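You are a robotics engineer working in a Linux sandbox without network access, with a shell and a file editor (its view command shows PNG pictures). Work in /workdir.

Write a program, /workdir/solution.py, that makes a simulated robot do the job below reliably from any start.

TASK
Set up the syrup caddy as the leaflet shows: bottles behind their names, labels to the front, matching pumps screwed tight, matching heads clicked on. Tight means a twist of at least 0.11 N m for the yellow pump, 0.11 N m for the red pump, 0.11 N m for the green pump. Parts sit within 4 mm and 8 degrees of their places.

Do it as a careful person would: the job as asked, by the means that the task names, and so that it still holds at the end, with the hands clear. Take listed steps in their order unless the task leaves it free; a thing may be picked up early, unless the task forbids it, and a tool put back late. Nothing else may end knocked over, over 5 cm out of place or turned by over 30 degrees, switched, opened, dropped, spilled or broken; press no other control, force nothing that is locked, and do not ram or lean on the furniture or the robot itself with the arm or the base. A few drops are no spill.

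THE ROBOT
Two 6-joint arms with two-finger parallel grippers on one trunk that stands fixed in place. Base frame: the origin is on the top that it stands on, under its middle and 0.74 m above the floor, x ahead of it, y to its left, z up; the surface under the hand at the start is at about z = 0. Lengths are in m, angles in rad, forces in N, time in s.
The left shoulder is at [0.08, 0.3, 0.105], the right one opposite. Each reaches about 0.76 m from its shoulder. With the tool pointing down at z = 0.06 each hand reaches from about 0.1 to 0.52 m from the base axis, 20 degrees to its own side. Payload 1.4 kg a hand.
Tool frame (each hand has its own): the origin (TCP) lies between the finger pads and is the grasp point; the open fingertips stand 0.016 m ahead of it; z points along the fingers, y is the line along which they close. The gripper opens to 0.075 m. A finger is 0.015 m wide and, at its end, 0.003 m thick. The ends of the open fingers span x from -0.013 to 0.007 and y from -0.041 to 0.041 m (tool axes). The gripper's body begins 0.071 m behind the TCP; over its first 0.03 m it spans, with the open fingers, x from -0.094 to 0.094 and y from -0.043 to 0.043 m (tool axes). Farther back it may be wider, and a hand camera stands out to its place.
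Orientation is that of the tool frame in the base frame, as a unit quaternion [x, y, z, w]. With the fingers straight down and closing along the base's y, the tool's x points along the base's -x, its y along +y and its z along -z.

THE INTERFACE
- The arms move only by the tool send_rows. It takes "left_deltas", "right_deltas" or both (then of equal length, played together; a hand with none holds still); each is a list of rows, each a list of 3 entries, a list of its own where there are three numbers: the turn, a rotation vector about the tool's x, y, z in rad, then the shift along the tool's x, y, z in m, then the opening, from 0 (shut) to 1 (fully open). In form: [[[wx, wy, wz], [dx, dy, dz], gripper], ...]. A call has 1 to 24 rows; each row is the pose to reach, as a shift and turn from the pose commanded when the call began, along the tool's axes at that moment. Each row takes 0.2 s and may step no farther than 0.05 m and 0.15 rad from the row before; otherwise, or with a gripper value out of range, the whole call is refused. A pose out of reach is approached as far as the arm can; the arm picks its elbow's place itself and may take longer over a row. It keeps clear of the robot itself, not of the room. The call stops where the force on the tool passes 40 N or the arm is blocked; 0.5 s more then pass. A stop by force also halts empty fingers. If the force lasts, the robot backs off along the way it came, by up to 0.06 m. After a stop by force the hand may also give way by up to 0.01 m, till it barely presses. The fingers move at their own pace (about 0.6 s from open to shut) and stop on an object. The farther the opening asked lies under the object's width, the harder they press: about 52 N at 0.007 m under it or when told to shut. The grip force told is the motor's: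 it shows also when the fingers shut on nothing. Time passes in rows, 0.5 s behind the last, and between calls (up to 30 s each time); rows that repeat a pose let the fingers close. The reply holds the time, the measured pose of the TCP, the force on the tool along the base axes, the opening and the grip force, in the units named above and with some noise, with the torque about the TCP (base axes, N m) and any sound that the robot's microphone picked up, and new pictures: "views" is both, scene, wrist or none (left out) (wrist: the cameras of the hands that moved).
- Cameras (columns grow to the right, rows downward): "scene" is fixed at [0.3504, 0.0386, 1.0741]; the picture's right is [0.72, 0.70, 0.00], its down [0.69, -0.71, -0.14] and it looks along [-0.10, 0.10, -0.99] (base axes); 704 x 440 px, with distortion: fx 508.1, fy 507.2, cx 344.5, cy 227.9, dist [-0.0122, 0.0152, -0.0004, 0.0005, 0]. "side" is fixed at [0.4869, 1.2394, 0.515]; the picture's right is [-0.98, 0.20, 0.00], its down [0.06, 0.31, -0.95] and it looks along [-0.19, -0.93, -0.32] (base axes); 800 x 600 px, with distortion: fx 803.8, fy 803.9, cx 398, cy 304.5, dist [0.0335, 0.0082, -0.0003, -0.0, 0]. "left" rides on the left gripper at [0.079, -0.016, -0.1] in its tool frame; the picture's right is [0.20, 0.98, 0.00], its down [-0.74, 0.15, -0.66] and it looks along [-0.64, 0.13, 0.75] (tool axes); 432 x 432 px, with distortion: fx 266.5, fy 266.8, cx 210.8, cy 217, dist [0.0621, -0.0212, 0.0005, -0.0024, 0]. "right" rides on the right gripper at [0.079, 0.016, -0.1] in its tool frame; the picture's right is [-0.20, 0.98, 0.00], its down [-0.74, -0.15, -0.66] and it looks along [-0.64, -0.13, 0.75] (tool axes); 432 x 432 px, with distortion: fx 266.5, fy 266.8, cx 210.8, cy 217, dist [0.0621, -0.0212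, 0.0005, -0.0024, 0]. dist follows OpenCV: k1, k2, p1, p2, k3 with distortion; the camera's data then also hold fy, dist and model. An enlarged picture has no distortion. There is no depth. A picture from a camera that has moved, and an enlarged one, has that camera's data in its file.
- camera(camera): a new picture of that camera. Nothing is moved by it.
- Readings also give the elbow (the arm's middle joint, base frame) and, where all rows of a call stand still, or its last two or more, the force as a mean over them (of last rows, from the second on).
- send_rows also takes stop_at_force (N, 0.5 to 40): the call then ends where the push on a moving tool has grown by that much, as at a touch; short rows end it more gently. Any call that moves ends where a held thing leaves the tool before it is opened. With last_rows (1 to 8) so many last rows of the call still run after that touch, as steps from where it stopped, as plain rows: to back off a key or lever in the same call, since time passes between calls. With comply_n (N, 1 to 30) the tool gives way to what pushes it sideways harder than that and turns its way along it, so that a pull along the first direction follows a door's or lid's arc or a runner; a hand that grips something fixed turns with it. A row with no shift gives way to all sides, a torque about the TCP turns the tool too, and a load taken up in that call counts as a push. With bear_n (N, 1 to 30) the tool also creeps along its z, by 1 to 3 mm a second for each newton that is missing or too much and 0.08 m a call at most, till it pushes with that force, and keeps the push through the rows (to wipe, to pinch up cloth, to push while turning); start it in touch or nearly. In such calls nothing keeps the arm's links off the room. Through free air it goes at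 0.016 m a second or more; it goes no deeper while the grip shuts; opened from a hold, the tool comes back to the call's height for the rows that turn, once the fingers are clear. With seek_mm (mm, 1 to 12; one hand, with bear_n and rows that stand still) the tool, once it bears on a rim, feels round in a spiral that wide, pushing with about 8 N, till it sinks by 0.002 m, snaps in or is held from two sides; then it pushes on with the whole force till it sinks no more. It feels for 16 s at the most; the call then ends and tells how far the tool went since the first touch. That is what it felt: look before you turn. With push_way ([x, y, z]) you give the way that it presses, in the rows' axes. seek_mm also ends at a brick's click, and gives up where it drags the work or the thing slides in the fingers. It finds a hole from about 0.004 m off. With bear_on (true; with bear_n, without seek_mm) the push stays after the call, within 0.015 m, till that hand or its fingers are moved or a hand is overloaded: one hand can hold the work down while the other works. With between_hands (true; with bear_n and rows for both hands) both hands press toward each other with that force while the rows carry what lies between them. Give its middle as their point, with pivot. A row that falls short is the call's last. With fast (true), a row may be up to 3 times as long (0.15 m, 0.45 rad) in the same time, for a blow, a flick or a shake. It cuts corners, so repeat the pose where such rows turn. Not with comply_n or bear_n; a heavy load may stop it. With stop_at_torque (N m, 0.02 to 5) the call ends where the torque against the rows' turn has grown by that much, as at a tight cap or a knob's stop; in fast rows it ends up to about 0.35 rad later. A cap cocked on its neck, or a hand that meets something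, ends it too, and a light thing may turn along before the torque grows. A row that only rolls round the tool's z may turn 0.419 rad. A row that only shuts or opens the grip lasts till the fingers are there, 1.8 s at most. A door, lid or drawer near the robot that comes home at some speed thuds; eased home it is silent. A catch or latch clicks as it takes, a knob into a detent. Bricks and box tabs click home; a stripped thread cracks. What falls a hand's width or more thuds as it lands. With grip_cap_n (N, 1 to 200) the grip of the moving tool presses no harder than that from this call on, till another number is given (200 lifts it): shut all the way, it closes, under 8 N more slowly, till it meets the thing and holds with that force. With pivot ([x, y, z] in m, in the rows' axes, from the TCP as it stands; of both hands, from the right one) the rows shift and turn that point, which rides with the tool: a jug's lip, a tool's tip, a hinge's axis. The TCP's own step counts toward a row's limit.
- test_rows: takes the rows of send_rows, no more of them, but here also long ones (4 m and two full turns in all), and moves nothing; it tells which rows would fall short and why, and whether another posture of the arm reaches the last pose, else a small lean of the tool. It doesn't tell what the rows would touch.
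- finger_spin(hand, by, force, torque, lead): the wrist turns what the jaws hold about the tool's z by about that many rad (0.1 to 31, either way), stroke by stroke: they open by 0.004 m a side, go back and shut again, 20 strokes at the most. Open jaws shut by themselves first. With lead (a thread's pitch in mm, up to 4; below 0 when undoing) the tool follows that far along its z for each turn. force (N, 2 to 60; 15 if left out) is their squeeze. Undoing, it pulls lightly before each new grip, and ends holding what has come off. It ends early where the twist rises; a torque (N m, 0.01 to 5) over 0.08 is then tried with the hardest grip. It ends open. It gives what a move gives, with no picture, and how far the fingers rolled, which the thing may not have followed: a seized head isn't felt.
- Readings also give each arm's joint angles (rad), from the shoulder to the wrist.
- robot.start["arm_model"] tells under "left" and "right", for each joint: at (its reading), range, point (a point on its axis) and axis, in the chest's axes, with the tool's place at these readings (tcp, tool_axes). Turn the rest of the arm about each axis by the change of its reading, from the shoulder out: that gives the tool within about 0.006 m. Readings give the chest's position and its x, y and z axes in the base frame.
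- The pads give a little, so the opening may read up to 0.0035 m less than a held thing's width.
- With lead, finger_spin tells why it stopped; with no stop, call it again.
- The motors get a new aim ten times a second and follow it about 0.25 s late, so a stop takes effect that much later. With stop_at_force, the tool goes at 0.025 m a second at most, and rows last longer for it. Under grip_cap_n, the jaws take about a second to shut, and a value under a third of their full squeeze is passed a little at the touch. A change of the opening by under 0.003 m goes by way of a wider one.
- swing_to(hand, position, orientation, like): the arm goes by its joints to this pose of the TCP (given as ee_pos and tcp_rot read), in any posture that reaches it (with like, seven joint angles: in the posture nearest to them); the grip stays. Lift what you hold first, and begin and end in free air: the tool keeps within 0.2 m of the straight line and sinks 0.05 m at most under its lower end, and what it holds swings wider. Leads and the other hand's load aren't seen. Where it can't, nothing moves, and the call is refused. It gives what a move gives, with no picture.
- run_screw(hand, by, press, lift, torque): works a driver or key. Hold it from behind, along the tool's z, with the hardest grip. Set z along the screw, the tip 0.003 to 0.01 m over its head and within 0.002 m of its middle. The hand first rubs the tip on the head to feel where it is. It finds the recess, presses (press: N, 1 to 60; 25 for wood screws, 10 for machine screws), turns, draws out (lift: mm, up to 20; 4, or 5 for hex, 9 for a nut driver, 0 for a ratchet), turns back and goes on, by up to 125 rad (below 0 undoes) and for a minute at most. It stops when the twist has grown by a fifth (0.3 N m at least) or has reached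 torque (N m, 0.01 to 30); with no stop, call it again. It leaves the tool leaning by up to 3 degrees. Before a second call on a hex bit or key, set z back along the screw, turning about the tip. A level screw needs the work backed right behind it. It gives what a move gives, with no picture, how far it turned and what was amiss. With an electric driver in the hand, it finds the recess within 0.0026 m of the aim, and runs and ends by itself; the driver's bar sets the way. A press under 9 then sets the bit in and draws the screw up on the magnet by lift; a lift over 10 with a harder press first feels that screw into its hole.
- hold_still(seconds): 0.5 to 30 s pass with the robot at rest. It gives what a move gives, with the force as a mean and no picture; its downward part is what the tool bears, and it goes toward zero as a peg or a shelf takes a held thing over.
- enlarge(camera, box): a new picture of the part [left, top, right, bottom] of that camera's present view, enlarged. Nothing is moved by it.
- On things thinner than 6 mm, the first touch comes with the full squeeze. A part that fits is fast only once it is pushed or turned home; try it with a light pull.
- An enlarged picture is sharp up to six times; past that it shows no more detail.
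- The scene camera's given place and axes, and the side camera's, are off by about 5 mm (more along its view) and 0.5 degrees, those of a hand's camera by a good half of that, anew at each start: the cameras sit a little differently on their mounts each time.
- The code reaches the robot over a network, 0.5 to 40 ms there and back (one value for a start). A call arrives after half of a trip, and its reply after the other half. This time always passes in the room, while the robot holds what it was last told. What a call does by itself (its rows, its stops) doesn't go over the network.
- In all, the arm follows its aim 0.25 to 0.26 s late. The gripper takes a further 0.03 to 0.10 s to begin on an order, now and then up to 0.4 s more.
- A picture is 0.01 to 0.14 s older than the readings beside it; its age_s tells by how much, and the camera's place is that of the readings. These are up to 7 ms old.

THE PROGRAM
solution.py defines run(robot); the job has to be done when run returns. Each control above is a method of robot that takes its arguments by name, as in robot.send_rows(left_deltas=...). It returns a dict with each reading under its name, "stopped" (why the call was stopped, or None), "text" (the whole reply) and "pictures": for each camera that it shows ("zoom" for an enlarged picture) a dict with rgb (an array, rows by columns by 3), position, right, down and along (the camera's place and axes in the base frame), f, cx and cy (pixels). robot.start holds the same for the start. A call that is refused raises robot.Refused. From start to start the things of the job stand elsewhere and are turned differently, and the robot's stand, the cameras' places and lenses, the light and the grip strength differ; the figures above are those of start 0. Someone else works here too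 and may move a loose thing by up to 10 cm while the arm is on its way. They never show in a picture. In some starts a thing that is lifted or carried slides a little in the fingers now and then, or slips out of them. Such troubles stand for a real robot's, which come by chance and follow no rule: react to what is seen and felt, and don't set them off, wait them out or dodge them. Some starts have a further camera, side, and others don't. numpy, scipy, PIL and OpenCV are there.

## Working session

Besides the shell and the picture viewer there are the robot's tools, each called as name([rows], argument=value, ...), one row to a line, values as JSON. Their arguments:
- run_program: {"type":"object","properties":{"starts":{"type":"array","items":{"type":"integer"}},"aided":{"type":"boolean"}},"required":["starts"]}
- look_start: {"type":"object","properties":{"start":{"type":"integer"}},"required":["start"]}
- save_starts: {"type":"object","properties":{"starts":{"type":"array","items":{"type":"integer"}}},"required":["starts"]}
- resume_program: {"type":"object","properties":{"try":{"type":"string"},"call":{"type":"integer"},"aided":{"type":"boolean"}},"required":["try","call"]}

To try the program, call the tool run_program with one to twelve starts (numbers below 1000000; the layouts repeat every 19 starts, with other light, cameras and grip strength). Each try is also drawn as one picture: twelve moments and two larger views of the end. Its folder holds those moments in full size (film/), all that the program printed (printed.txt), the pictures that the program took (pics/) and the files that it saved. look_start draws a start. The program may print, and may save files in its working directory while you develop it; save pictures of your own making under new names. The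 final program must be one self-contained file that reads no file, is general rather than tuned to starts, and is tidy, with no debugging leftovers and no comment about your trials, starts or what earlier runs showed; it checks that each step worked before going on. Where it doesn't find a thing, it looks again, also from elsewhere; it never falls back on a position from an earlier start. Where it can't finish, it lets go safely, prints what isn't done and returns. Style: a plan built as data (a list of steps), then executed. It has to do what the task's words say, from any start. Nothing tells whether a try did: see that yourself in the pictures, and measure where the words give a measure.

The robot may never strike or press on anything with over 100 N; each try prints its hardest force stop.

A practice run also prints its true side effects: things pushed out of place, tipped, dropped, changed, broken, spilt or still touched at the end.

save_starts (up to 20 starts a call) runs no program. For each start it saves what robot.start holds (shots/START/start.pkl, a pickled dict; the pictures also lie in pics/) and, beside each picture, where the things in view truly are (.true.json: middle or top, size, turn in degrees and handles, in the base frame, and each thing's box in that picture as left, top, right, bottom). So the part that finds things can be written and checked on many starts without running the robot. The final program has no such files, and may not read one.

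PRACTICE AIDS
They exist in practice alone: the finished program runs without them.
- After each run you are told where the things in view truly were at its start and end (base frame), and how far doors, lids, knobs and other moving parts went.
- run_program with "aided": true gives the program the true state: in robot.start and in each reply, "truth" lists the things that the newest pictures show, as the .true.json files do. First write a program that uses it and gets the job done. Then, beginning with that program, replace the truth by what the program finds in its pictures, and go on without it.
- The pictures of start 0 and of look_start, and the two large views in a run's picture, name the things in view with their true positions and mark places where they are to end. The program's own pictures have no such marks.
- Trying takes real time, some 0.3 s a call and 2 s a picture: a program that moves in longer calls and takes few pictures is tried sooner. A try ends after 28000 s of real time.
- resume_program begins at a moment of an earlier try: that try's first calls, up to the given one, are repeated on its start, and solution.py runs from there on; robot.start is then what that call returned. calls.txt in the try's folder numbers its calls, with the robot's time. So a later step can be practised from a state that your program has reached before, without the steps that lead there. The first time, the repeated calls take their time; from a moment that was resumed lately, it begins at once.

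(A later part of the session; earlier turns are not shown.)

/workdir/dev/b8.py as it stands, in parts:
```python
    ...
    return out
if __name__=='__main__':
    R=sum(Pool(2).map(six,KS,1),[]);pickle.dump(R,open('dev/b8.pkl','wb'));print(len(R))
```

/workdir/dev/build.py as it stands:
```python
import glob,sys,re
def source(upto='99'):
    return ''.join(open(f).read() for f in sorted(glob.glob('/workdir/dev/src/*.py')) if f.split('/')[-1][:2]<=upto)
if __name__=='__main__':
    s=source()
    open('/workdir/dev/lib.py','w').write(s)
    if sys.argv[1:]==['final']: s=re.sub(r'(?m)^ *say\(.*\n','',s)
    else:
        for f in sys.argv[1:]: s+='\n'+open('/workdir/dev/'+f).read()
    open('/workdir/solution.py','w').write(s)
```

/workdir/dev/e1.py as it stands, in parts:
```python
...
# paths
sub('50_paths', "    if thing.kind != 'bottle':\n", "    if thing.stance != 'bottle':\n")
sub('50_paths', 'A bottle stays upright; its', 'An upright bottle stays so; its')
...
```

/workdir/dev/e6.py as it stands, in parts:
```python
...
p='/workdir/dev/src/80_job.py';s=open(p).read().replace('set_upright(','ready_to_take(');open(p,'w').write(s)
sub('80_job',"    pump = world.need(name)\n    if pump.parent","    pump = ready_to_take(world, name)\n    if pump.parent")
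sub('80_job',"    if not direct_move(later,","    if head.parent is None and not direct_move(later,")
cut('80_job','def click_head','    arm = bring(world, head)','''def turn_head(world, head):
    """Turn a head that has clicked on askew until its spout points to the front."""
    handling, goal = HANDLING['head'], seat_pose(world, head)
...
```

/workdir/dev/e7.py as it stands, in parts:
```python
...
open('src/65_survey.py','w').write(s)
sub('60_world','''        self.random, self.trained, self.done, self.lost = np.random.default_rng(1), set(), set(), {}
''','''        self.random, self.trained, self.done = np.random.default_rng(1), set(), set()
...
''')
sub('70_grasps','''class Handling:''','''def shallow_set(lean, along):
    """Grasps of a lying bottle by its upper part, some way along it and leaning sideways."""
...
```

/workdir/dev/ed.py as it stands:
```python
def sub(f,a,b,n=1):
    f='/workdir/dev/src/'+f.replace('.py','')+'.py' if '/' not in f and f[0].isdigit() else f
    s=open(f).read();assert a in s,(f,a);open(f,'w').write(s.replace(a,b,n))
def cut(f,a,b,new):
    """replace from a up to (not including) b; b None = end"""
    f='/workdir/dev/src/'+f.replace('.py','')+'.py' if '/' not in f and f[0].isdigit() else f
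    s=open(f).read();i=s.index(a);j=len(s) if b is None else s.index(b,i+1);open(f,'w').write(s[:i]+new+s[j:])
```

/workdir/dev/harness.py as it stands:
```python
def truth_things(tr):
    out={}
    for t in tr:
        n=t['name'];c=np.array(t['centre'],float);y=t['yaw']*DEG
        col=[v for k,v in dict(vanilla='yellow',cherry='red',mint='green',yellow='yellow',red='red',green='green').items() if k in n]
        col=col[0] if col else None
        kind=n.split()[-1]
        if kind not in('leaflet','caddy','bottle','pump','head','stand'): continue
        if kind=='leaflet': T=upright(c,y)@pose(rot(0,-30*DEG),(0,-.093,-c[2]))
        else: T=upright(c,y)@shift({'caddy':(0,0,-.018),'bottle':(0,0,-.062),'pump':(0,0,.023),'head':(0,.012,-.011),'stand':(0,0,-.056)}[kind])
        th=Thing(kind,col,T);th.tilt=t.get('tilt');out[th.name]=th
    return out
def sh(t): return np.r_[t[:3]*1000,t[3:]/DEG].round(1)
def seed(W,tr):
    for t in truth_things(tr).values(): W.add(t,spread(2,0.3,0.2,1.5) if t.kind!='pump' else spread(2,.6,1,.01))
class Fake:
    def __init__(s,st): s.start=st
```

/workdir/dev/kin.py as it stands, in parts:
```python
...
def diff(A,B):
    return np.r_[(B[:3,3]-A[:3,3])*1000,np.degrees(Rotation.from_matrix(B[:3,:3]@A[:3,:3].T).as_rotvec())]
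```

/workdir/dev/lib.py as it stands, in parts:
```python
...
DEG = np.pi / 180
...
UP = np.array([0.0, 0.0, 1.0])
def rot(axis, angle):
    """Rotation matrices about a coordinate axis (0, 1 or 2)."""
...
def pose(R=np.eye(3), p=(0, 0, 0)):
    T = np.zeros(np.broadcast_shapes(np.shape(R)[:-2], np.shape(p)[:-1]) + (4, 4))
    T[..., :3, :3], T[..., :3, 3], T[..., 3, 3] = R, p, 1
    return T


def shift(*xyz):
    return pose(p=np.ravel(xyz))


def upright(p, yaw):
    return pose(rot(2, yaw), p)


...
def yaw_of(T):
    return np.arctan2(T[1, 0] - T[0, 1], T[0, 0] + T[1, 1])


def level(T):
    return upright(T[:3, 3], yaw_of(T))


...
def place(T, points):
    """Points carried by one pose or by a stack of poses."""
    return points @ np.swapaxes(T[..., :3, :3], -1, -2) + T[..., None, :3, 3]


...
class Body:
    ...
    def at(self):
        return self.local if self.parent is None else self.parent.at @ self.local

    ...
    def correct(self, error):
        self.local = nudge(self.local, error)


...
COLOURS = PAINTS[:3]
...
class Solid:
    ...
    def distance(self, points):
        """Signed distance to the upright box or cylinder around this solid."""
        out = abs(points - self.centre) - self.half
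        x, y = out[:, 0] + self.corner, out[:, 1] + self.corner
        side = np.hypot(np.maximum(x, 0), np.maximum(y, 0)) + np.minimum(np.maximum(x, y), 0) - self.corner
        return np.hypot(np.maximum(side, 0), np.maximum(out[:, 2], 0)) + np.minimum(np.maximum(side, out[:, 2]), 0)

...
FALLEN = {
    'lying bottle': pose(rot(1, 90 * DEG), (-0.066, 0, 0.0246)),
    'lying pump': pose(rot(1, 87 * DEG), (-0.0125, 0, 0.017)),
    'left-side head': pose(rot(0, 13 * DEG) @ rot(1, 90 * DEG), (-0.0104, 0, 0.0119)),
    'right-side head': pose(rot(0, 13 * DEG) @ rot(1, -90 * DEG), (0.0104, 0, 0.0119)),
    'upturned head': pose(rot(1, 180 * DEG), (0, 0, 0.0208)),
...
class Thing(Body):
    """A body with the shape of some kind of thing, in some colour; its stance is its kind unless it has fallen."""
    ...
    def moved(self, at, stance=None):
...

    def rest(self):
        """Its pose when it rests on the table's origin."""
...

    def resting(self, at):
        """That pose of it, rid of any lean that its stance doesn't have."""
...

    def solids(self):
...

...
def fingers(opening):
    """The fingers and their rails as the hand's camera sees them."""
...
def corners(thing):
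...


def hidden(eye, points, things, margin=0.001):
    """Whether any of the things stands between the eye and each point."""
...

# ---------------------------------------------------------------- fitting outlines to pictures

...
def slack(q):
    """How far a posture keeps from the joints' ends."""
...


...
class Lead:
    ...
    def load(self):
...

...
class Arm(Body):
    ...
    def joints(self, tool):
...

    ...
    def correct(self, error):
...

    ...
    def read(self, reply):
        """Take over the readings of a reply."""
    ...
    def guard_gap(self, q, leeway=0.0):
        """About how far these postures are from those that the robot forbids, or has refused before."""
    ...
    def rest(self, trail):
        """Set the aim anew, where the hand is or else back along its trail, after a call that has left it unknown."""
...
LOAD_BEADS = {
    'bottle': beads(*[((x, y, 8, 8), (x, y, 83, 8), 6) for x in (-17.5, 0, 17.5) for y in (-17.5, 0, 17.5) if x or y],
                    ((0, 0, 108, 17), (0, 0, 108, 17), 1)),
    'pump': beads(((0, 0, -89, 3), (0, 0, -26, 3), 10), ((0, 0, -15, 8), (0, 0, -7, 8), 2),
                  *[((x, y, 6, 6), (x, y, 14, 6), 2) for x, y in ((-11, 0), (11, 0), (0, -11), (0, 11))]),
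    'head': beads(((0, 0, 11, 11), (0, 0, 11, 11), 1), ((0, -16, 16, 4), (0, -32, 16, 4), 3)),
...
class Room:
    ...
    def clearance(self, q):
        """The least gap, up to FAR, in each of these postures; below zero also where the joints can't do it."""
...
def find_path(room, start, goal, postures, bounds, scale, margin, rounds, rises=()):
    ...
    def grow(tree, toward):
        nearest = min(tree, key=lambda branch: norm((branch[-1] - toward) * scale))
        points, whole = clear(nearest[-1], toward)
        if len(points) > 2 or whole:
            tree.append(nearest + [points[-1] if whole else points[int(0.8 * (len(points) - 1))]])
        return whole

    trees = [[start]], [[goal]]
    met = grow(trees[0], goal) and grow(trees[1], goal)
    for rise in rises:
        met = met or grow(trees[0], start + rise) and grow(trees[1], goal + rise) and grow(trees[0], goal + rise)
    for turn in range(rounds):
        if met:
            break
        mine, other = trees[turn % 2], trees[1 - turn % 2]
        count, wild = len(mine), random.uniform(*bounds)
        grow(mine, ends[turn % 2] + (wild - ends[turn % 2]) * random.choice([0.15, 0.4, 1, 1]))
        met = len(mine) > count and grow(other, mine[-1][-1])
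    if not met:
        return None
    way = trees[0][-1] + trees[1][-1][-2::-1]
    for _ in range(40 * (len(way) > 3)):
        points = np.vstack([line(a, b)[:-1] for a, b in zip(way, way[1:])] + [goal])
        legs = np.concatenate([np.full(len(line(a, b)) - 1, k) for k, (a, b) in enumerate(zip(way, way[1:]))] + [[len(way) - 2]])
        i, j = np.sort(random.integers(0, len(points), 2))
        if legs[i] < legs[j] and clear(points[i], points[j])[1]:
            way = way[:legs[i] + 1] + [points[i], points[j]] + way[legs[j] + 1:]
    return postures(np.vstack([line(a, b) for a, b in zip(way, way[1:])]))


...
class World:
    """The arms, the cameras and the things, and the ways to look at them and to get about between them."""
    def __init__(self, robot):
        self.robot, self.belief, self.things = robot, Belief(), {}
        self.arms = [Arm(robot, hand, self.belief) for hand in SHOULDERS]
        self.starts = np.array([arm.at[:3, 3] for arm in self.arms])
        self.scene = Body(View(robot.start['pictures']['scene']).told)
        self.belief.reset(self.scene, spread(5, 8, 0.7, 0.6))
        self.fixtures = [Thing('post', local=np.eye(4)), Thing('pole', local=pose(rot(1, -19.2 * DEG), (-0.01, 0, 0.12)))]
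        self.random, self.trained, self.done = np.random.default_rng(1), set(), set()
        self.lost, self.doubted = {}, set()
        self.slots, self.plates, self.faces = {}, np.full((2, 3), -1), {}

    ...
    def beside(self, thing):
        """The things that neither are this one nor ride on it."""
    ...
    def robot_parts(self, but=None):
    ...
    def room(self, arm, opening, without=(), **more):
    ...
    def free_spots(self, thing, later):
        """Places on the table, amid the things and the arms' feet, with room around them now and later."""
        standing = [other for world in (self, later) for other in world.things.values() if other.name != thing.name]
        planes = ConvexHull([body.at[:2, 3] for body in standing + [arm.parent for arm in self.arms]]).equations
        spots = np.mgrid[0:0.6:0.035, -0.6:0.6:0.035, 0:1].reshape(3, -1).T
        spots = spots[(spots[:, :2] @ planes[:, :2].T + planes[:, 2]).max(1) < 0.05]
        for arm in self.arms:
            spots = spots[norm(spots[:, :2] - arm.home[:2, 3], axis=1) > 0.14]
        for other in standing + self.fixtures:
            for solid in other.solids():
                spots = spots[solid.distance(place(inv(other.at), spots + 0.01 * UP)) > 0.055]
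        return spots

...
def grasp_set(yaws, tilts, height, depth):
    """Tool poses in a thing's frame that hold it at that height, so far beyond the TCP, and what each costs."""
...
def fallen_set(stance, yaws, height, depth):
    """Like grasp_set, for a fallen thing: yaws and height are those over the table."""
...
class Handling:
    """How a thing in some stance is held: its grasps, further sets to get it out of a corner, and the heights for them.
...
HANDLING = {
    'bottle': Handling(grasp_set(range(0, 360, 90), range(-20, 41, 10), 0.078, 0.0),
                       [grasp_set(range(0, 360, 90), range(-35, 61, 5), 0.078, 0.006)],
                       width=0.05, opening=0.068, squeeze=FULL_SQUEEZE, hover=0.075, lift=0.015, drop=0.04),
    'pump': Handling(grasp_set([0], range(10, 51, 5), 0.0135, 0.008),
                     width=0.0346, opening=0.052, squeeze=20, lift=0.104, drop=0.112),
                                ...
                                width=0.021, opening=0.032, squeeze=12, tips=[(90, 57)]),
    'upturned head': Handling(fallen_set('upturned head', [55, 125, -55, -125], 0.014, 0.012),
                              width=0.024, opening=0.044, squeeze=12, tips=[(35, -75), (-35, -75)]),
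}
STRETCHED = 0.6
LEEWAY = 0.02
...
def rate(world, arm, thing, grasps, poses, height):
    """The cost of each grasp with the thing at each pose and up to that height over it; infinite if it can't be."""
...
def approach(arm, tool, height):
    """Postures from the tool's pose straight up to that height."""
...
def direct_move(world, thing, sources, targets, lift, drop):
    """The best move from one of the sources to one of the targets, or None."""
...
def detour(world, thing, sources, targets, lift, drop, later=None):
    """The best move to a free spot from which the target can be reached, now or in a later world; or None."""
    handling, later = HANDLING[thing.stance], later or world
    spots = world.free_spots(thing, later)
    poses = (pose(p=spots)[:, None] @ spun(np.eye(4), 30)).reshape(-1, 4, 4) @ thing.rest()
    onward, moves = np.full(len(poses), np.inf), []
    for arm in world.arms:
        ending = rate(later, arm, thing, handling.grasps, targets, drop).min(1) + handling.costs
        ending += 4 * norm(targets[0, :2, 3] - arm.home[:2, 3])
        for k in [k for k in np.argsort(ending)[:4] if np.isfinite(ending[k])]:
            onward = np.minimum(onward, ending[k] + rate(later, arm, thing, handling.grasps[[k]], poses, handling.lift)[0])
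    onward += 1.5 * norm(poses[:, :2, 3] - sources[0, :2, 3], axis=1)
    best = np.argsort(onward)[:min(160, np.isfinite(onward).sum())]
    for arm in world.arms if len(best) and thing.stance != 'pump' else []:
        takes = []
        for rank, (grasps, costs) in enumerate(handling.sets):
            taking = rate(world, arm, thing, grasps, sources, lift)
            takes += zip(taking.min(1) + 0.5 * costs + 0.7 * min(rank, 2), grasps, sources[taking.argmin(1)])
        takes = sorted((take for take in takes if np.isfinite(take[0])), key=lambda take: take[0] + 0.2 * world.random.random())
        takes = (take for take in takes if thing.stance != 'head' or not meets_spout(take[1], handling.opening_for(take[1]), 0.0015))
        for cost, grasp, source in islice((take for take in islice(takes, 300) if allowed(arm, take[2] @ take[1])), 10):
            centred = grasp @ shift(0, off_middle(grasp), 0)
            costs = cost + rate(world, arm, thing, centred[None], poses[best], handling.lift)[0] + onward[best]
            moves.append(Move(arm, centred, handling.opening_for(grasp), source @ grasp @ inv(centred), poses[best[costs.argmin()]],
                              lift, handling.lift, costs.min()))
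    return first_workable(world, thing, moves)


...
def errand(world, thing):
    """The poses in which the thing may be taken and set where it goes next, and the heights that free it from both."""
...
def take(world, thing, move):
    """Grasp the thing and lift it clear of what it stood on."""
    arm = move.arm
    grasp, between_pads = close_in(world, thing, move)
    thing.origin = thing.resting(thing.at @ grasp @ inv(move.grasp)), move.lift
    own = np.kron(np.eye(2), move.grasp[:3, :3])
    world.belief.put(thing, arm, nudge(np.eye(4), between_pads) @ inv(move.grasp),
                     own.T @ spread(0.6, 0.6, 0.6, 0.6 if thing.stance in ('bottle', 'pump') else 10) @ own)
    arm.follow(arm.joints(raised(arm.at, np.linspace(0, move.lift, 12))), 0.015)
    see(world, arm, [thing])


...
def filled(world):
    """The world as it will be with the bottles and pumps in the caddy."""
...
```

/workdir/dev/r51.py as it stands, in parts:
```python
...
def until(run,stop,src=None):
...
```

```bash
cd /workdir/dev; cat > q3.py <<'E'
from r51 import *
import time,pickle
G,W,L=until('040_start139',764);globals().update({k:v for k,v in G.items() if k[:2]!='__'});np.set_printoptions(precision=1)
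class Rb:
    def test_rows(s,**k): return {'text':''}
for a in W.arms: a.robot=Rb()
for a in W.arms: print(a.hand,a.parked,a.q/DEG)
W.arms[1].q=np.array([-1.5,-0.65,1.45,1.4,0,0]);W.arms[1].correct(0)
t=W.things['yellow bottle'];print(t.at[:3,3]*1e3,yaw_of(t.at)/DEG,t.parent)
_w=G['workable']
def w(world,thing,move):
    arm, handling, hold = move.arm, HANDLING[thing.stance], inv(move.grasp)
    cl=[world.room(arm, o, without=[thing], leeway=LEEWAY).clearance(approach(arm, at @ move.grasp, handling.hover)[2:]).min()*1e3 for at,o in ((move.source, move.opening), (move.target, handling.opening))]
    r=_w(world,thing,move);print(move.arm.hand,round(move.cost,2),cl,r,arm.joints(move.source@move.grasp)/DEG,arm.joints(move.target@move.grasp)/DEG);return r
G['workable']=w
print(direct_move(W,t,*errand(W,t)) is not None)
a=W.arms[0];h=HANDLING['bottle'];s,tg,lift,drop=errand(W,t)
print(rate(W,a,t,h.grasps,s,lift).ravel());print(rate(W,a,t,h.grasps,tg,drop).ravel())
E
time python3 q3.py
```

```text
Could not get the yellow head within reach: the yellow head is not where it was thought to be. 248
Could not stand the yellow bottle behind its name: the left arm was stopped: stopped in row 1 (left hand): the held thing left the tool; the commanded pose is now the measured one. 358
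Could not stand the yellow bottle behind its name: there is no clear way for the hand. 505
Could not stand the yellow bottle behind its name: no hand can take the yellow bottle to its place. 765
left True [-136.2  -30.1   77.4   81.    -0.1   -0.9]
right False [ 69.3 -12.1 107.8  81.1   2.9 -40.2]
[ 105.6 -109.9    0. ] -60.001936773408104 None
False
[inf inf inf inf inf inf inf inf inf inf inf inf inf inf inf inf inf inf inf inf inf inf inf inf inf inf inf inf]
[inf inf inf inf inf 0.7 inf inf inf 0.1 0.1 inf inf 0.1 0.1 inf inf 0.2 0.7 inf inf 0.3 inf inf inf 0.4 inf inf]
real	2m30.518s
user	2m33.910s
sys	0m3.915s
```

```bash
cd /workdir/dev; cat > q4.py <<'E'
import pickle,glob,sys,numpy as np
from scipy.spatial.transform import Rotation as Ro
for f in sorted(glob.glob('/workdir/runs/%s_*/log.pkl'%sys.argv[1])):
    L=pickle.load(open(f,'rb'));last={h:L[0][2] for h in('left','right')};cur=None;out=[]
    for n,k,r in L[1:]:
        if n!='send_rows': continue
        h='left' if 'left_deltas' in k else 'right';p=last[h];rows=k[h+'_deltas']
        if 'grip_cap_n' in k:
            if cur and cur[3]>0.05: out.append('%s %.0f>%.0f>%.0f (%.0f cm)'%(cur[0],cur[1]*100,cur[2]*100,r[h+'_ee_pos'][2]*100,cur[3]*100))
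            w=r[h+'_opening'];cur=None
            if r[h+'_finger_force']>5: cur=['b' if w>.045 else 'p' if w>.03 else 'h',r[h+'_ee_pos'][2],0,0]
        elif cur:
            P=np.array(p[h+'_ee_pos'])+Ro.from_quat(p[h+'_tcp_rot']).apply([x[1] for x in rows]);cur[2]=max(cur[2],P[:,2].max())
            cur[3]+=np.linalg.norm(np.diff(np.vstack([p[h+'_ee_pos'],P]),axis=0),axis=1).sum()
        last[h]=r
    print(f.split('/')[-2],'; '.join(out))
E
python3 q4.py 040
```

```text
040_start125 b 8>13>9 (27 cm); b 8>16>9 (30 cm); b 8>18>9 (45 cm); p 14>29>14 (66 cm); p 14>14>14 (20 cm); p 14>26>15 (59 cm); p 14>14>14 (24 cm); p 14>28>15 (43 cm); p 14>14>14 (9 cm); h 2>21>18 (49 cm); h 18>21>17 (9 cm); h 2>19>18 (40 cm); h 18>20>17 (7 cm); h 3>20>18 (36 cm); h 18>20>18 (7 cm)
040_start131 h 3>5>3 (16 cm); h 2>6>2 (20 cm); b 8>13>8 (23 cm); b 8>14>8 (30 cm); b 8>27>9 (71 cm); p 13>26>14 (56 cm); p 14>14>14 (9 cm); p 13>25>14 (37 cm); p 14>14>14 (19 cm); p 13>42>14 (66 cm); p 14>14>14 (20 cm); h 2>19>18 (55 cm); h 18>21>17 (9 cm); h 2>19>18 (44 cm); h 18>21>17 (8 cm); h 2>36>18 (79 cm); h 18>20>17 (6 cm)
040_start135 h 2>5>2 (22 cm); b 7>14>8 (33 cm); b 8>14>8 (27 cm); b 8>16>8 (37 cm); b 8>15>8 (30 cm); p 13>32>14 (60 cm); p 14>14>13 (33 cm); p 14>14>13 (9 cm); p 13>26>14 (46 cm); p 14>14>14 (20 cm); p 13>26>14 (40 cm); p 14>14>14 (6 cm); h 2>19>18 (47 cm); h 18>21>17 (9 cm); h 2>33>18 (71 cm); h 18>20>17 (8 cm); h 2>38>18 (76 cm); h 18>20>17 (8 cm)
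040_start137 b 8>13>8 (28 cm); b 7>14>8 (25 cm); b 8>15>8 (43 cm); p 13>31>14 (66 cm); p 14>14>13 (9 cm); p 13>27>14 (45 cm); p 14>14>14 (16 cm); p 13>26>14 (43 cm); p 14>14>14 (12 cm); h 2>20>18 (51 cm); h 18>20>17 (7 cm); h 2>20>18 (40 cm); h 18>20>17 (7 cm); h 2>37>18 (83 cm); h 18>19>17 (6 cm)
040_start138 h 3>5>3 (14 cm); b 8>13>8 (24 cm); b 8>14>9 (26 cm); b 7>11>8 (23 cm); b 8>15>9 (34 cm); p 13>30>14 (61 cm); p 14>14>14 (6 cm); p 13>26>14 (38 cm); p 14>14>14 (15 cm); p 13>42>14 (64 cm); p 14>14>13 (23 cm); h 2>21>18 (52 cm); h 18>20>17 (8 cm); h 2>20>18 (50 cm); h 18>21>17 (10 cm); h 2>25>18 (44 cm); h 18>19>17 (6 cm)
040_start139 h 2>7>2 (32 cm); b 8>15>15 (23 cm); b 8>14>9 (31 cm); b 8>15>9 (46 cm); b 3>19>4 (90 cm); b 4>10>8 (26 cm); b 8>12>8 (23 cm); b 8>10>8 (6 cm); b 8>19>10 (74 cm); p 13>31>14 (57 cm); p 14>14>14 (18 cm); p 13>25>14 (42 cm); p 14>14>14 (24 cm); p 13>40>15 (66 cm); p 14>14>14 (12 cm); h 2>19>18 (66 cm); h 18>20>17 (8 cm); h 2>20>18 (39 cm); h 18>20>17 (7 cm); h 2>19>18 (39 cm); h 18>19>17 (7 cm)
040_start162 h 2>4>2 (9 cm); b 8>13>8 (21 cm); b 7>14>8 (27 cm); b 7>16>8 (47 cm); p 12>30>13 (60 cm); p 14>14>13 (5 cm); p 12>26>14 (44 cm); p 14>14>14 (10 cm); p 12>25>14 (40 cm); p 14>14>14 (5 cm); h 2>20>18 (50 cm); h 18>20>17 (9 cm); h 2>19>18 (37 cm); h 18>20>17 (9 cm); h 1>18>17 (48 cm); h 17>22>16 (16 cm)
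040_start163 b 8>15>9 (29 cm); b 8>15>9 (31 cm); b 8>18>9 (51 cm); p 14>29>15 (64 cm); p 14>14>14 (12 cm); p 14>27>14 (42 cm); p 14>14>14 (28 cm); p 14>27>15 (42 cm); p 14>14>14 (8 cm); h 2>22>18 (50 cm); h 18>22>18 (10 cm); h 2>20>18 (40 cm); h 18>20>18 (7 cm); h 3>19>18 (36 cm); h 18>20>18 (7 cm)
040_start164 b 7>14>8 (29 cm); b 7>14>8 (31 cm); b 7>17>7 (58 cm); p 12>28>13 (62 cm); p 14>14>13 (10 cm); p 12>25>13 (43 cm); p 14>14>13 (15 cm); p 12>25>13 (43 cm); p 14>14>14 (5 cm); h 1>18>18 (50 cm); h 18>20>17 (9 cm); h 1>19>18 (43 cm); h 18>20>17 (9 cm); h 1>18>17 (35 cm); h 17>21>16 (14 cm)
040_start165 h 2>12>2 (59 cm); b 8>13>9 (24 cm); b 8>13>9 (26 cm); b 8>18>9 (55 cm); p 14>28>15 (66 cm); p 14>14>14 (19 cm); p 14>26>15 (44 cm); p 14>14>14 (7 cm); p 14>26>15 (41 cm); p 14>14>14 (16 cm); h 3>32>30 (60 cm); h 2>21>18 (41 cm); h 18>20>17 (7 cm); h 2>20>19 (40 cm); h 19>24>18 (14 cm)
040_start166 b 8>13>9 (26 cm); b 8>16>8 (37 cm); b 8>14>8 (25 cm); b 7>15>8 (35 cm); p 13>32>14 (65 cm); p 14>14>14 (8 cm); p 13>26>14 (43 cm); p 14>14>14 (24 cm); p 13>26>14 (46 cm); p 14>14>14 (9 cm); h 2>19>18 (33 cm); h 18>21>17 (10 cm); h 2>19>18 (39 cm); h 18>21>17 (9 cm); h 2>20>18 (40 cm); h 18>20>17 (8 cm)
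040_start167 h 3>5>2 (19 cm); b 8>14>8 (25 cm); b 8>10>8 (16 cm); b 8>15>8 (32 cm); b 8>10>8 (17 cm); b 8>15>8 (34 cm); p 13>29>14 (61 cm); p 14>14>14 (24 cm); p 13>27>14 (45 cm); p 14>14>14 (15 cm); p 13>27>14 (44 cm); h 1>20>18 (46 cm); h 18>21>17 (10 cm); h 2>38>18 (82 cm); h 18>20>17 (7 cm); h 2>19>18 (33 cm); h 18>20>17 (7 cm)
```

```bash
cd /workdir/dev; rm -rf src_v3; cp -r src src_v3; python3 - <<'E'
from ed import *
sub('50_paths',"    met = grow(trees[0], goal) and grow(trees[1], goal)\n","    met = straight = grow(trees[0], goal) and grow(trees[1], goal)\n")
sub('50_paths',"    for _ in range(40 * (len(way) > 3)):","    for _ in range(0 if straight else 40):")
sub('60_world',"        self.lost, self.doubted = {}, set()\n","        self.lost, self.doubted, self.vacated, self.dead_ends = {}, set(), [], []\n")
cut('60_world','        """Places on the table, amid the things','        spots = np.mgrid[0:0.6:0.035','''        """Places with room around them now and later, amid those where things stand or have stood on the table."""
        standing = [other for world in (self, later) for other in world.things.values() if other.name != thing.name]
        footing = [body.at for body in standing + [arm.parent for arm in self.arms]] + self.vacated
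        planes = ConvexHull([at[:2, 3] for at in footing]).equations
''')
sub('80_job',"    own = np.kron(np.eye(2), move.grasp[:3, :3])\n","    world.vacated.append(thing.at)\n    own = np.kron(np.eye(2), move.grasp[:3, :3])\n")
sub('70_grasps',"    best = np.argsort(onward)[:min(160","""    world.dead_ends.append(sources[0])
    for at in world.dead_ends:
        onward[norm((poses - at) * [0.05, 0.05, 0.05, 1], axis=(1, 2)) < 0.04] = np.inf
    best = np.argsort(onward)[:min(160""")
sub('70_grasps',"""    'upturned head': Handling(fallen_set('upturned head', [55, 125, -55, -125], 0.014, 0.012),
""","""    'upturned head': Handling(fallen_set('upturned head', [55, 125, -55, -125], 0.014, 0.012),
                              [fallen_set('upturned head', range(0, 360, 10), 0.0165, 0.0135)],
""")
E
python3 build.py log.py harness.py r2.py
cat > q5.py <<'E'
from r51 import *
import time,pickle
G,W,L=until('040_start165',607)
# new code on the old state
src=open('/workdir/dev/lib.py').read()
N={'say':lambda *a:None};exec(src,N)
for k in ('HANDLING',): G[k]=N[k]
import types
for k in ('detour','find_path'): G[k]=types.FunctionType(N[k].__code__,G,k,N[k].__defaults__)
G['World'].free_spots=types.FunctionType(N['World'].free_spots.__code__,G);W.vacated=[];W.dead_ends=[]
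globals().update({k:v for k,v in G.items() if k[:2]!='__'});np.set_printoptions(precision=1)
class Rb:
    def test_rows(s,**k): return {'text':''}
for a in W.arms: a.robot=Rb();print(a.hand,a.parked,a.q/DEG)
t=W.things['yellow head'];print(t.stance,t.at[:3,3]*1e3,yaw_of(t.at@inv(t.rest()))/DEG,t.parent)
h=HANDLING[t.stance];s,tg,lift,drop=errand(W,t)
for a in W.arms:
    for g,c in h.sets:
        r=rate(W,a,t,g,s,lift).ravel();print(a.hand,np.isfinite(r).sum(),r.min())
        tools=s[0]@g;q=a.joints(tools);ok=slack(q)>0.035
        if ok.any():
            cl=W.room(a,h.opening,without=[t],leeway=LEEWAY).clearance(q[ok]);print('  reach',ok.sum(),'best clear',np.sort(cl)[-5:]*1e3,'elbow',q[ok][cl.argmax()]/DEG,'guard',a.guard_gap(q[ok]).max()*1e3)
import IPython
E
time python3 q5.py 2>&1 | tail -20
```

```text
Could not click the yellow head on: the yellow head is not where it was thought to be. 527
Could not get the yellow head within reach: the left arm was stopped: stopped in row 16 (left hand): the held thing left the tool; the commanded pose is now the measured one. 593
left True [-124.3  -28.7   77.3   80.2   -1.     0.1]
right False [ 19.2 -28.1 120.7  84.1  -0.4 -16.1]
upturned head [ 133.  -242.9   21. ] 7.21909163731287 None
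left 0 inf
  reach 10 best clear [-37.1 -36.9 -33.1 -32.8 -31.7] elbow [-86.6  46.1  65.2  38.7  21.2  33.8] guard -8.047756825327253
left 0 inf
  reach 82 best clear [-29.4 -28.1 -26.3 -22.7 -22.4] elbow [-82.2  33.8  91.7   8.   -0.3   0.1] guard 19.159872165060875
right 0 inf
  reach 52 best clear [-50.6 -38.7 -35.7 -21.   -2.8] elbow [-17.4   7.2 143.4  64.1  18.8 -24.7] guard 14.718122866051258
right 5 1.1041964595918417
  reach 446 best clear [ 7.7 10.1 11.5 11.8 12.2] elbow [  3.4  -4.5 141.5  64.5  10.6 -24.5] guard 23.52123904525921
Traceback (most recent call last):
  File "/workdir/dev/q5.py", line 23, in <module>
    import IPython
ModuleNotFoundError: No module named 'IPython'
real	2m17.282s
user	2m29.673s
sys	0m2.975s
```

```bash
cd /workdir/dev; nproc; cat > q6.py <<'E'
import sys,pickle,numpy as np,cv2
def say(*a):pass
exec(open('lib.py').read());exec(open('log.py').read())
from multiprocessing import Pool
def world(run,fill=True):
    L=pickle.load(open(f'/workdir/runs/{run}/log.pkl','rb'));st=L[0][2]
    for p in st['pictures'].values(): p['rgb']=cv2.imdecode(np.frombuffer(p['rgb'],np.uint8),1)
    W=World(Fake(st));seed(W,st['truth']);W.slots=dict(zip(COLOURS,(-.09,0,.09)))
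    class Rb:
        def test_rows(s,**k): return {'text':''}
    for a,h in zip(W.arms,(1.6,-1.6)): a.q=np.array([h,-0.65,1.45,1.4,0,0]);a.correct(0);a.robot=Rb();a.parked=True
    if fill:
        F=filled(W)
        for n,t in W.things.items():
            if t.kind=='bottle' or (t.kind=='pump' and fill>1): t.local=F.things[n].at
    return W
def job(a):
    run,stance=a;kind=stance.split()[-1];W=world(run,{'bottle':0,'pump':1,'head':2}[kind]);R=np.random.default_rng(0)
    t=W.things['yellow '+kind];t.stance=stance;h=HANDLING[stance];out=[]
    mid=W.things['caddy'].at[:2,3]+{'bottle':[.06,0],'pump':[0,-.08],'head':[-.08,-.08]}[kind]
    while len(out)<80:
        t.local=upright(np.r_[mid+R.normal(0,.12,2),0],R.uniform(0,7))@t.rest();c=corners(t)
        if t.at[0,3]<-.03 or any(s.distance(place(inv(o.at),c)).min()<.002 for o in W.beside(t)+W.robot_parts() for s in o.solids()): continue
        if place(inv(level(W.things['leaflet'].at)),c)[:,1].max()>0: continue
        rank=9
        for k,(g,_) in enumerate(h.sets):
            if any(np.isfinite(rate(W,arm,t,g,t.resting(t.at)[None],h.lift)).any() for arm in W.arms): rank=k;break
        out.append((t.at,rank))
    return out,[(o.kind,corners(o)) for o in W.beside(t)+W.fixtures[:1]+[a.foot for a in W.arms]],[corners(t.moved(at)) for at,_ in out]
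if __name__=='__main__':
    runs=['040_start165','040_start164','040_start139'];st=sys.argv[1:] or ['lying bottle','lying pump','left-side head','upturned head','head']
    jobs=[(r,s) for s in st for r in runs];res=Pool(4).map(job,jobs);ims=[]
    for j,(out,obs,cs) in zip(jobs,res):
        r=np.array([o[1] for o in out]);print(j,'usual %.2f cramped %.2f none %.2f'%((r==0).mean(),((r>0)&(r<9)).mean(),(r==9).mean()))
        im=np.full((420,480,3),255,np.uint8);px=lambda c:cv2.convexHull(np.c_[(0.6-c[:,1])*480,(0.75-c[:,0])*480].astype(np.int32))
        for k,c in obs: cv2.fillConvexPoly(im,px(c),(190,190,190))
        for c,k in zip(cs,r): cv2.polylines(im,[px(c)],True,(0,160,0) if k==0 else (200,120,0) if k<9 else (0,0,255),1)
        cv2.putText(im,j[1],(5,20),0,.6,(0,0,0),1);ims.append(im)
    cv2.imwrite('m.png',np.hstack([np.vstack(ims[i:i+3]) for i in range(0,len(ims),3)]))
E
time OMP_NUM_THREADS=1 python3 q6.py
```

```text
2multiprocessing.pool.RemoteTraceback: 
"""
Traceback (most recent call last):
  File "/workdir/dev/q6.py", line 18, in job
    run,stance=a;kind=stance.split()[-1];W=world(run,{'bottle':0,'pump':1,'head':2}[kind]);R=np.random.default_rng(0)
                                           ~~~~~^^^^^^^^^^^^^^^^^^^^^^^^^^^^^^^^^^^^^^^^^^
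  File "/workdir/dev/q6.py", line 8, in world
    W=World(Fake(st));seed(W,st['truth']);W.slots=dict(zip(COLOURS,(-.09,0,.09)))
            ^^^^
NameError: name 'Fake' is not defined. Did you mean: 'take'?
"""

The above exception was the direct cause of the following exception:

Traceback (most recent call last):
  File "/workdir/dev/q6.py", line 32, in <module>
    jobs=[(r,s) for s in st for r in runs];res=Pool(4).map(job,jobs);ims=[]
                                               ~~~~~~~~~~~^^^^^^^^^^
NameError: name 'Fake' is not defined

real	0m2.630s
user	0m2.014s
sys	0m1.569s
```

```bash
cd /workdir/dev; cat harness.py | head -20; sed -i "s/exec(open('log.py').read())/exec(open('log.py').read());exec(open('harness.py').read())/; s/Pool(4)/Pool(2)/" q6.py; time OMP_NUM_THREADS=1 python3 q6.py
```

```text
def truth_things(tr):
    out={}
    for t in tr:
        n=t['name'];c=np.array(t['centre'],float);y=t['yaw']*DEG
        col=[v for k,v in dict(vanilla='yellow',cherry='red',mint='green',yellow='yellow',red='red',green='green').items() if k in n]
        col=col[0] if col else None
        kind=n.split()[-1]
        if kind not in('leaflet','caddy','bottle','pump','head','stand'): continue
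        if kind=='leaflet': T=upright(c,y)@pose(rot(0,-30*DEG),(0,-.093,-c[2]))
        else: T=upright(c,y)@shift({'caddy':(0,0,-.018),'bottle':(0,0,-.062),'pump':(0,0,.023),'head':(0,.012,-.011),'stand':(0,0,-.056)}[kind])
        th=Thing(kind,col,T);th.tilt=t.get('tilt');out[th.name]=th
    return out
def sh(t): return np.r_[t[:3]*1000,t[3:]/DEG].round(1)
def seed(W,tr):
    for t in truth_things(tr).values(): W.add(t,spread(2,0.3,0.2,1.5) if t.kind!='pump' else spread(2,.6,1,.01))
class Fake:
    def __init__(s,st): s.start=st
('040_start165', 'lying bottle') usual 0.59 cramped 0.24 none 0.17
('040_start164', 'lying bottle') usual 0.57 cramped 0.26 none 0.11
('040_start139', 'lying bottle') usual 0.51 cramped 0.19 none 0.19
('040_start165', 'lying pump') usual 0.78 cramped 0.00 none 0.23
('040_start164', 'lying pump') usual 0.69 cramped 0.00 none 0.31
('040_start139', 'lying pump') usual 0.53 cramped 0.00 none 0.47
('040_start165', 'left-side head') usual 0.49 cramped 0.00 none 0.51
('040_start164', 'left-side head') usual 0.57 cramped 0.00 none 0.42
('040_start139', 'left-side head') usual 0.53 cramped 0.00 none 0.47
('040_start165', 'upturned head') usual 0.69 cramped 0.21 none 0.10
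('040_start164', 'upturned head') usual 0.71 cramped 0.19 none 0.10
('040_start139', 'upturned head') usual 0.60 cramped 0.24 none 0.16
('040_start165', 'head') usual 0.65 cramped 0.29 none 0.06
('040_start164', 'head') usual 0.71 cramped 0.20 none 0.07
('040_start139', 'head') usual 0.56 cramped 0.25 none 0.19
real	1m33.949s
user	2m58.789s
sys	0m0.484s
```

View /workdir/dev/m.png

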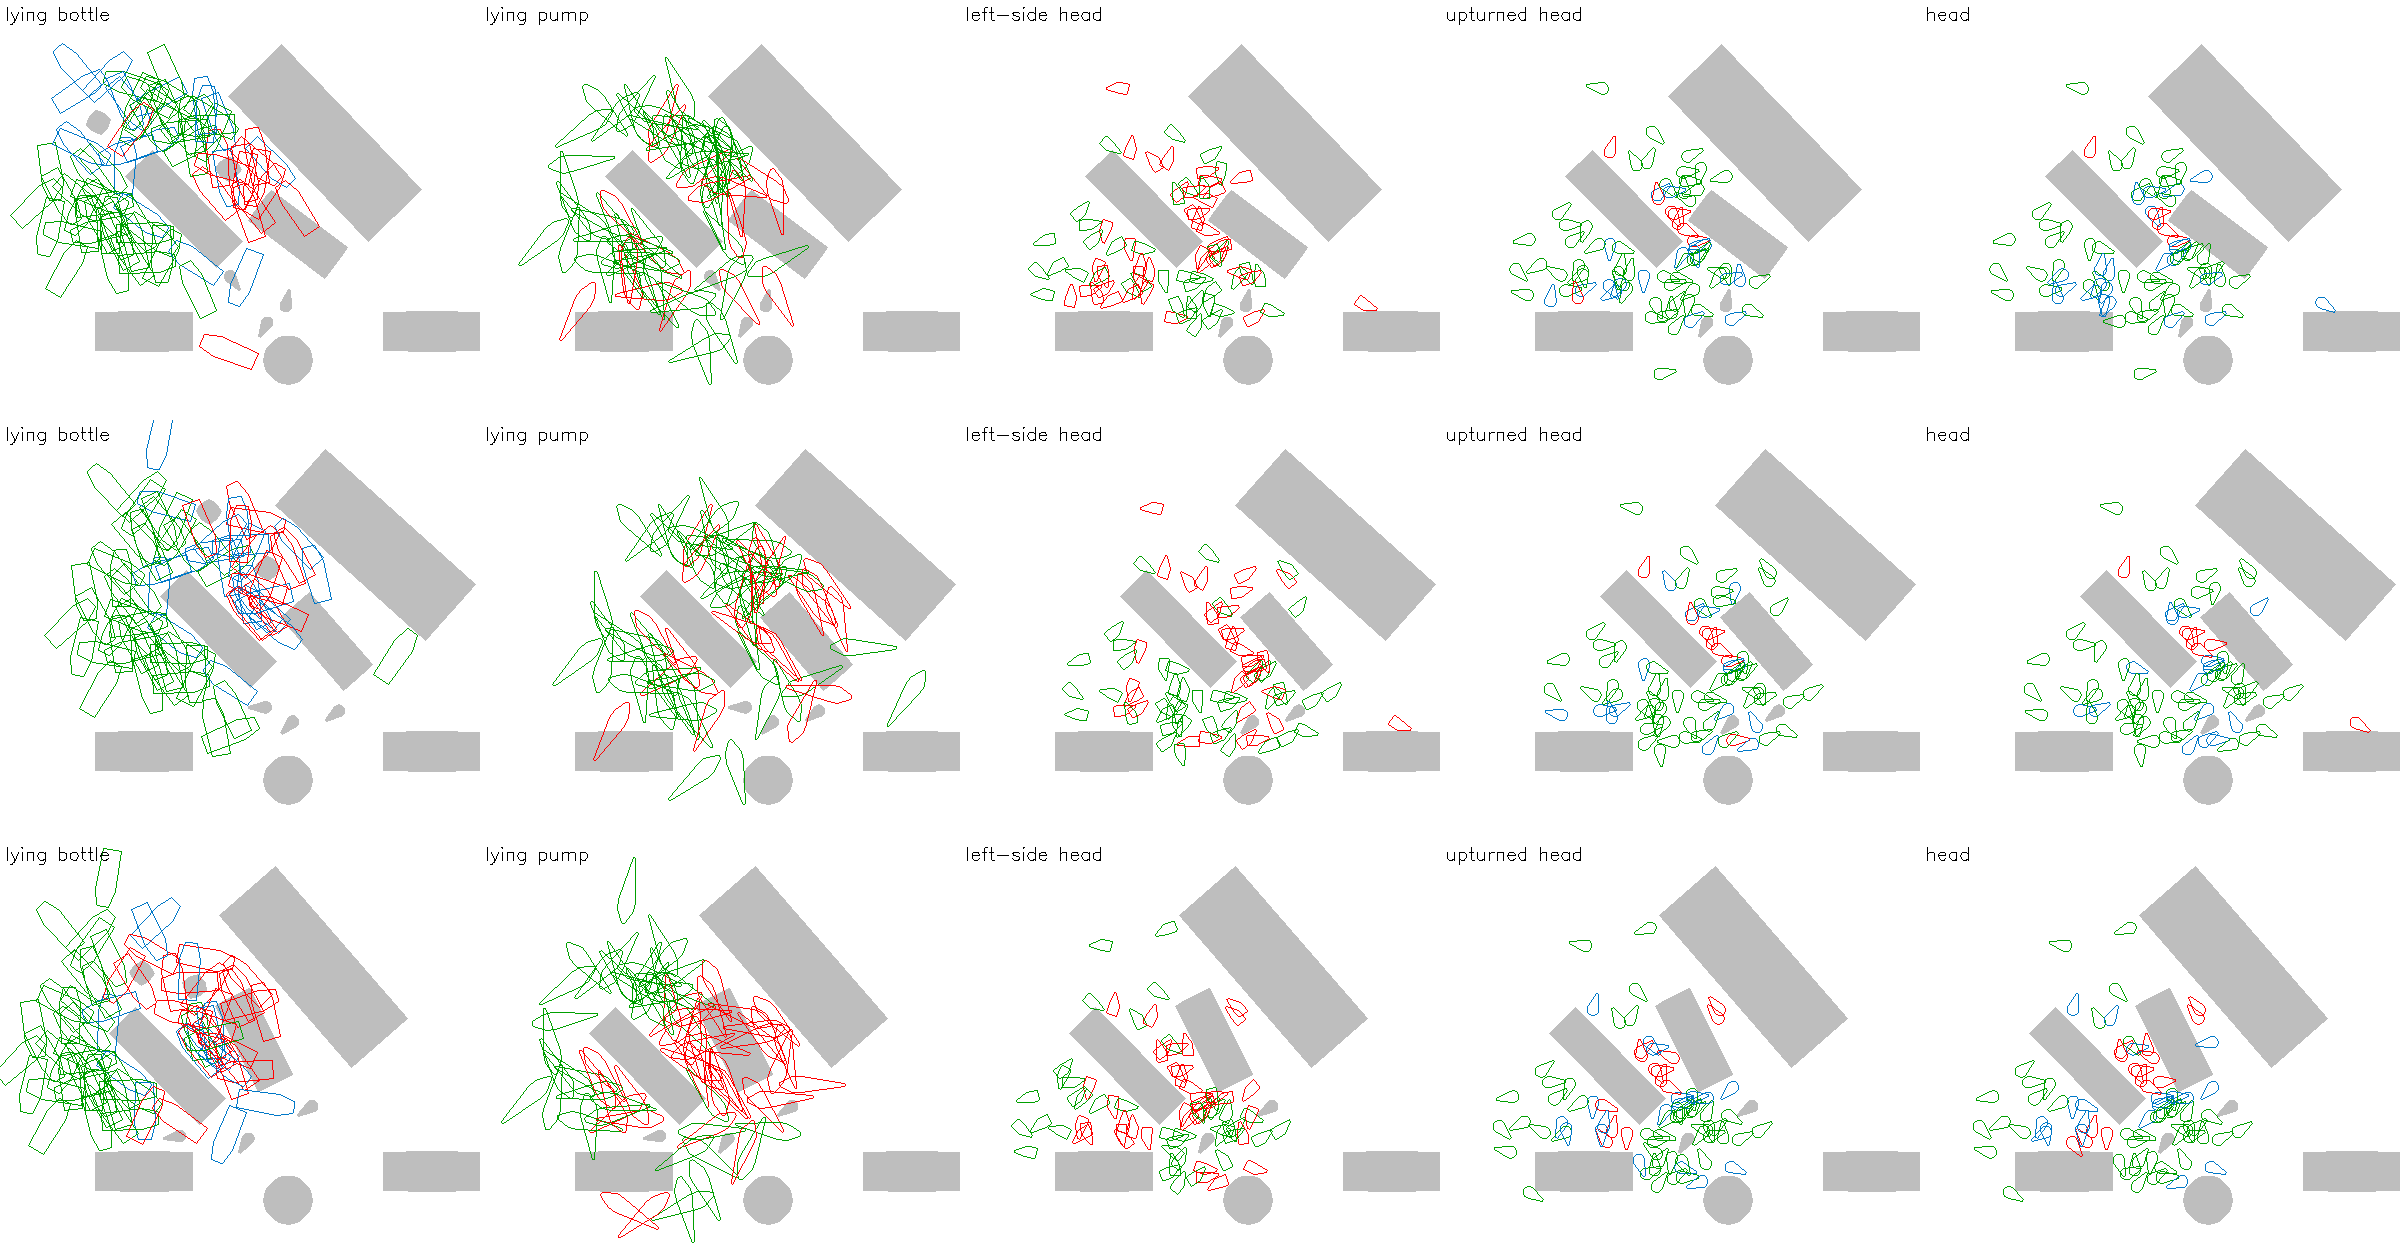

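```bash
cd /workdir/dev; cat > q7.py <<'E'
from q6 import *
def tset(stance,yaws,height,depth,opening,along=0,lean=0):
    g,c=grasp_set(yaws,range(-40,46,5),height,depth)
    g=shift(along,0,height)@pose(rot(0,lean*DEG))@shift(0,0,-height)@g if stance=='lying pump' else shift(along,0,0)@g@shift(0,0,depth)@pose(rot(0,lean*DEG))@shift(0,0,-depth)
    thin=place(FALLEN[stance],LOAD_BEADS[stance.split()[-1]][:,:3]);parts=fingers(opening)
    ok=[not hidden(-10*UP,thin,[Thing('fingers',local=x,parts=parts)],0.0055).any() for x in g]
    return inv(FALLEN[stance])@g[ok],opening
S={'left-side head':{'usual':tset('left-side head',[90,-90],.018,.014,.032),
   'ax15':tset('left-side head',[75,105,-75,-105],.018,.014,.038),
   'ax30':tset('left-side head',[60,120,-60,-120],.018,.014,.042),
   'ax40':tset('left-side head',[50,130,-50,-130],.018,.014,.044),
   'lean10':tset('left-side head',[90,-90],.018,.014,.038,0,10),'lean-10':tset('left-side head',[90,-90],.018,.014,.038,0,-10),
   'dia':tset('left-side head',[0,180],.012,.013,.036,-.007),
   'dia15':tset('left-side head',[15,-15,165,-165],.012,.013,.04,-.007),
   'dia30':tset('left-side head',[30,-30,150,-150],.012,.013,.044,-.007)},
 'lying pump':{'usual':tset('lying pump',[0,180],.019,.008,.052),
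   'sh':tset('lying pump',[0,180],.018,.013,.046),
   'd15':tset('lying pump',[15,-15,165,-165],.018,.013,.052),
   'd30':tset('lying pump',[30,-30,150,-150],.018,.013,.054),
   'd40':tset('lying pump',[40,-40,140,-140],.018,.013,.056),
   'l12':tset('lying pump',[0,180],.018,.013,.046,0,12),'l-12':tset('lying pump',[0,180],.018,.013,.046,0,-12),
   'l24':tset('lying pump',[0,180],.018,.013,.046,0,24),'l-24':tset('lying pump',[0,180],.018,.013,.046,0,-24),
   'tube':tset('lying pump',[0,180],.015,.013,.02,-.05),'tube2':tset('lying pump',[0,180],.013,.013,.02,-.09)}}
def job2(a):
    run,stance=a;kind=stance.split()[-1];W=world(run,{'bottle':0,'pump':1,'head':2}[kind]);R=np.random.default_rng(0)
    t=W.things['yellow '+kind];t.stance=stance;h=HANDLING[stance];out=[]
    mid=W.things['caddy'].at[:2,3]+{'bottle':[.06,0],'pump':[0,-.08],'head':[-.08,-.08]}[kind]
    while len(out)<80:
        t.local=upright(np.r_[mid+R.normal(0,.12,2),0],R.uniform(0,7))@t.rest();c=corners(t)
        if t.at[0,3]<-.03 or any(s.distance(place(inv(o.at),c)).min()<.002 for o in W.beside(t)+W.robot_parts() for s in o.solids()): continue
        if place(inv(level(W.things['leaflet'].at)),c)[:,1].max()>0: continue
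        row=[]
        for n,(g,o) in S[stance].items():
            h.opening_for=lambda g,o=o:o
            row.append(bool(row and row[0]) or len(g)>0 and any(np.isfinite(rate(W,arm,t,g,t.resting(t.at)[None],h.lift)).any() for arm in W.arms))
        out.append(row)
    return np.array(out)
if __name__=='__main__':
    runs=['040_start165','040_start164','040_start139']
    for s in S:
        r=np.vstack(Pool(2).map(job2,[(x,s) for x in runs]));names=list(S[s]);print(s,{n:(len(S[s][n][0]),round(float(r[:,k].mean()),2)) for k,n in enumerate(names)})
        have=r[:,0].copy()
        for _ in range(6):
            k=(r|have[:,None]).sum(0).argmax();have|=r[:,k];print('  +',names[k],round(have.mean(),2))
E
time OMP_NUM_THREADS=1 python3 q7.py
```

```text
left-side head {'usual': (36, 0.53), 'ax15': (72, 0.68), 'ax30': (72, 0.73), 'ax40': (72, 0.75), 'lean10': (36, 0.64), 'lean-10': (36, 0.65), 'dia': (23, 0.72), 'dia15': (33, 0.77), 'dia30': (35, 0.75)}
  + dia15 0.77
  + ax30 0.81
  + lean-10 0.82
  + ax40 0.83
  + lean10 0.83
  + dia 0.84
lying pump {'usual': (36, 0.66), 'sh': (36, 0.68), 'd15': (72, 0.77), 'd30': (70, 0.84), 'd40': (68, 0.85), 'l12': (35, 0.73), 'l-12': (35, 0.73), 'l24': (31, 0.72), 'l-24': (31, 0.76), 'tube': (34, 0.79), 'tube2': (34, 0.8)}
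  + d40 0.85
  + tube2 0.9
  + l-24 0.92
  + l24 0.92
  + usual 0.92
  + usual 0.92
real	0m20.129s
user	0m28.599s
sys	0m0.450s
```

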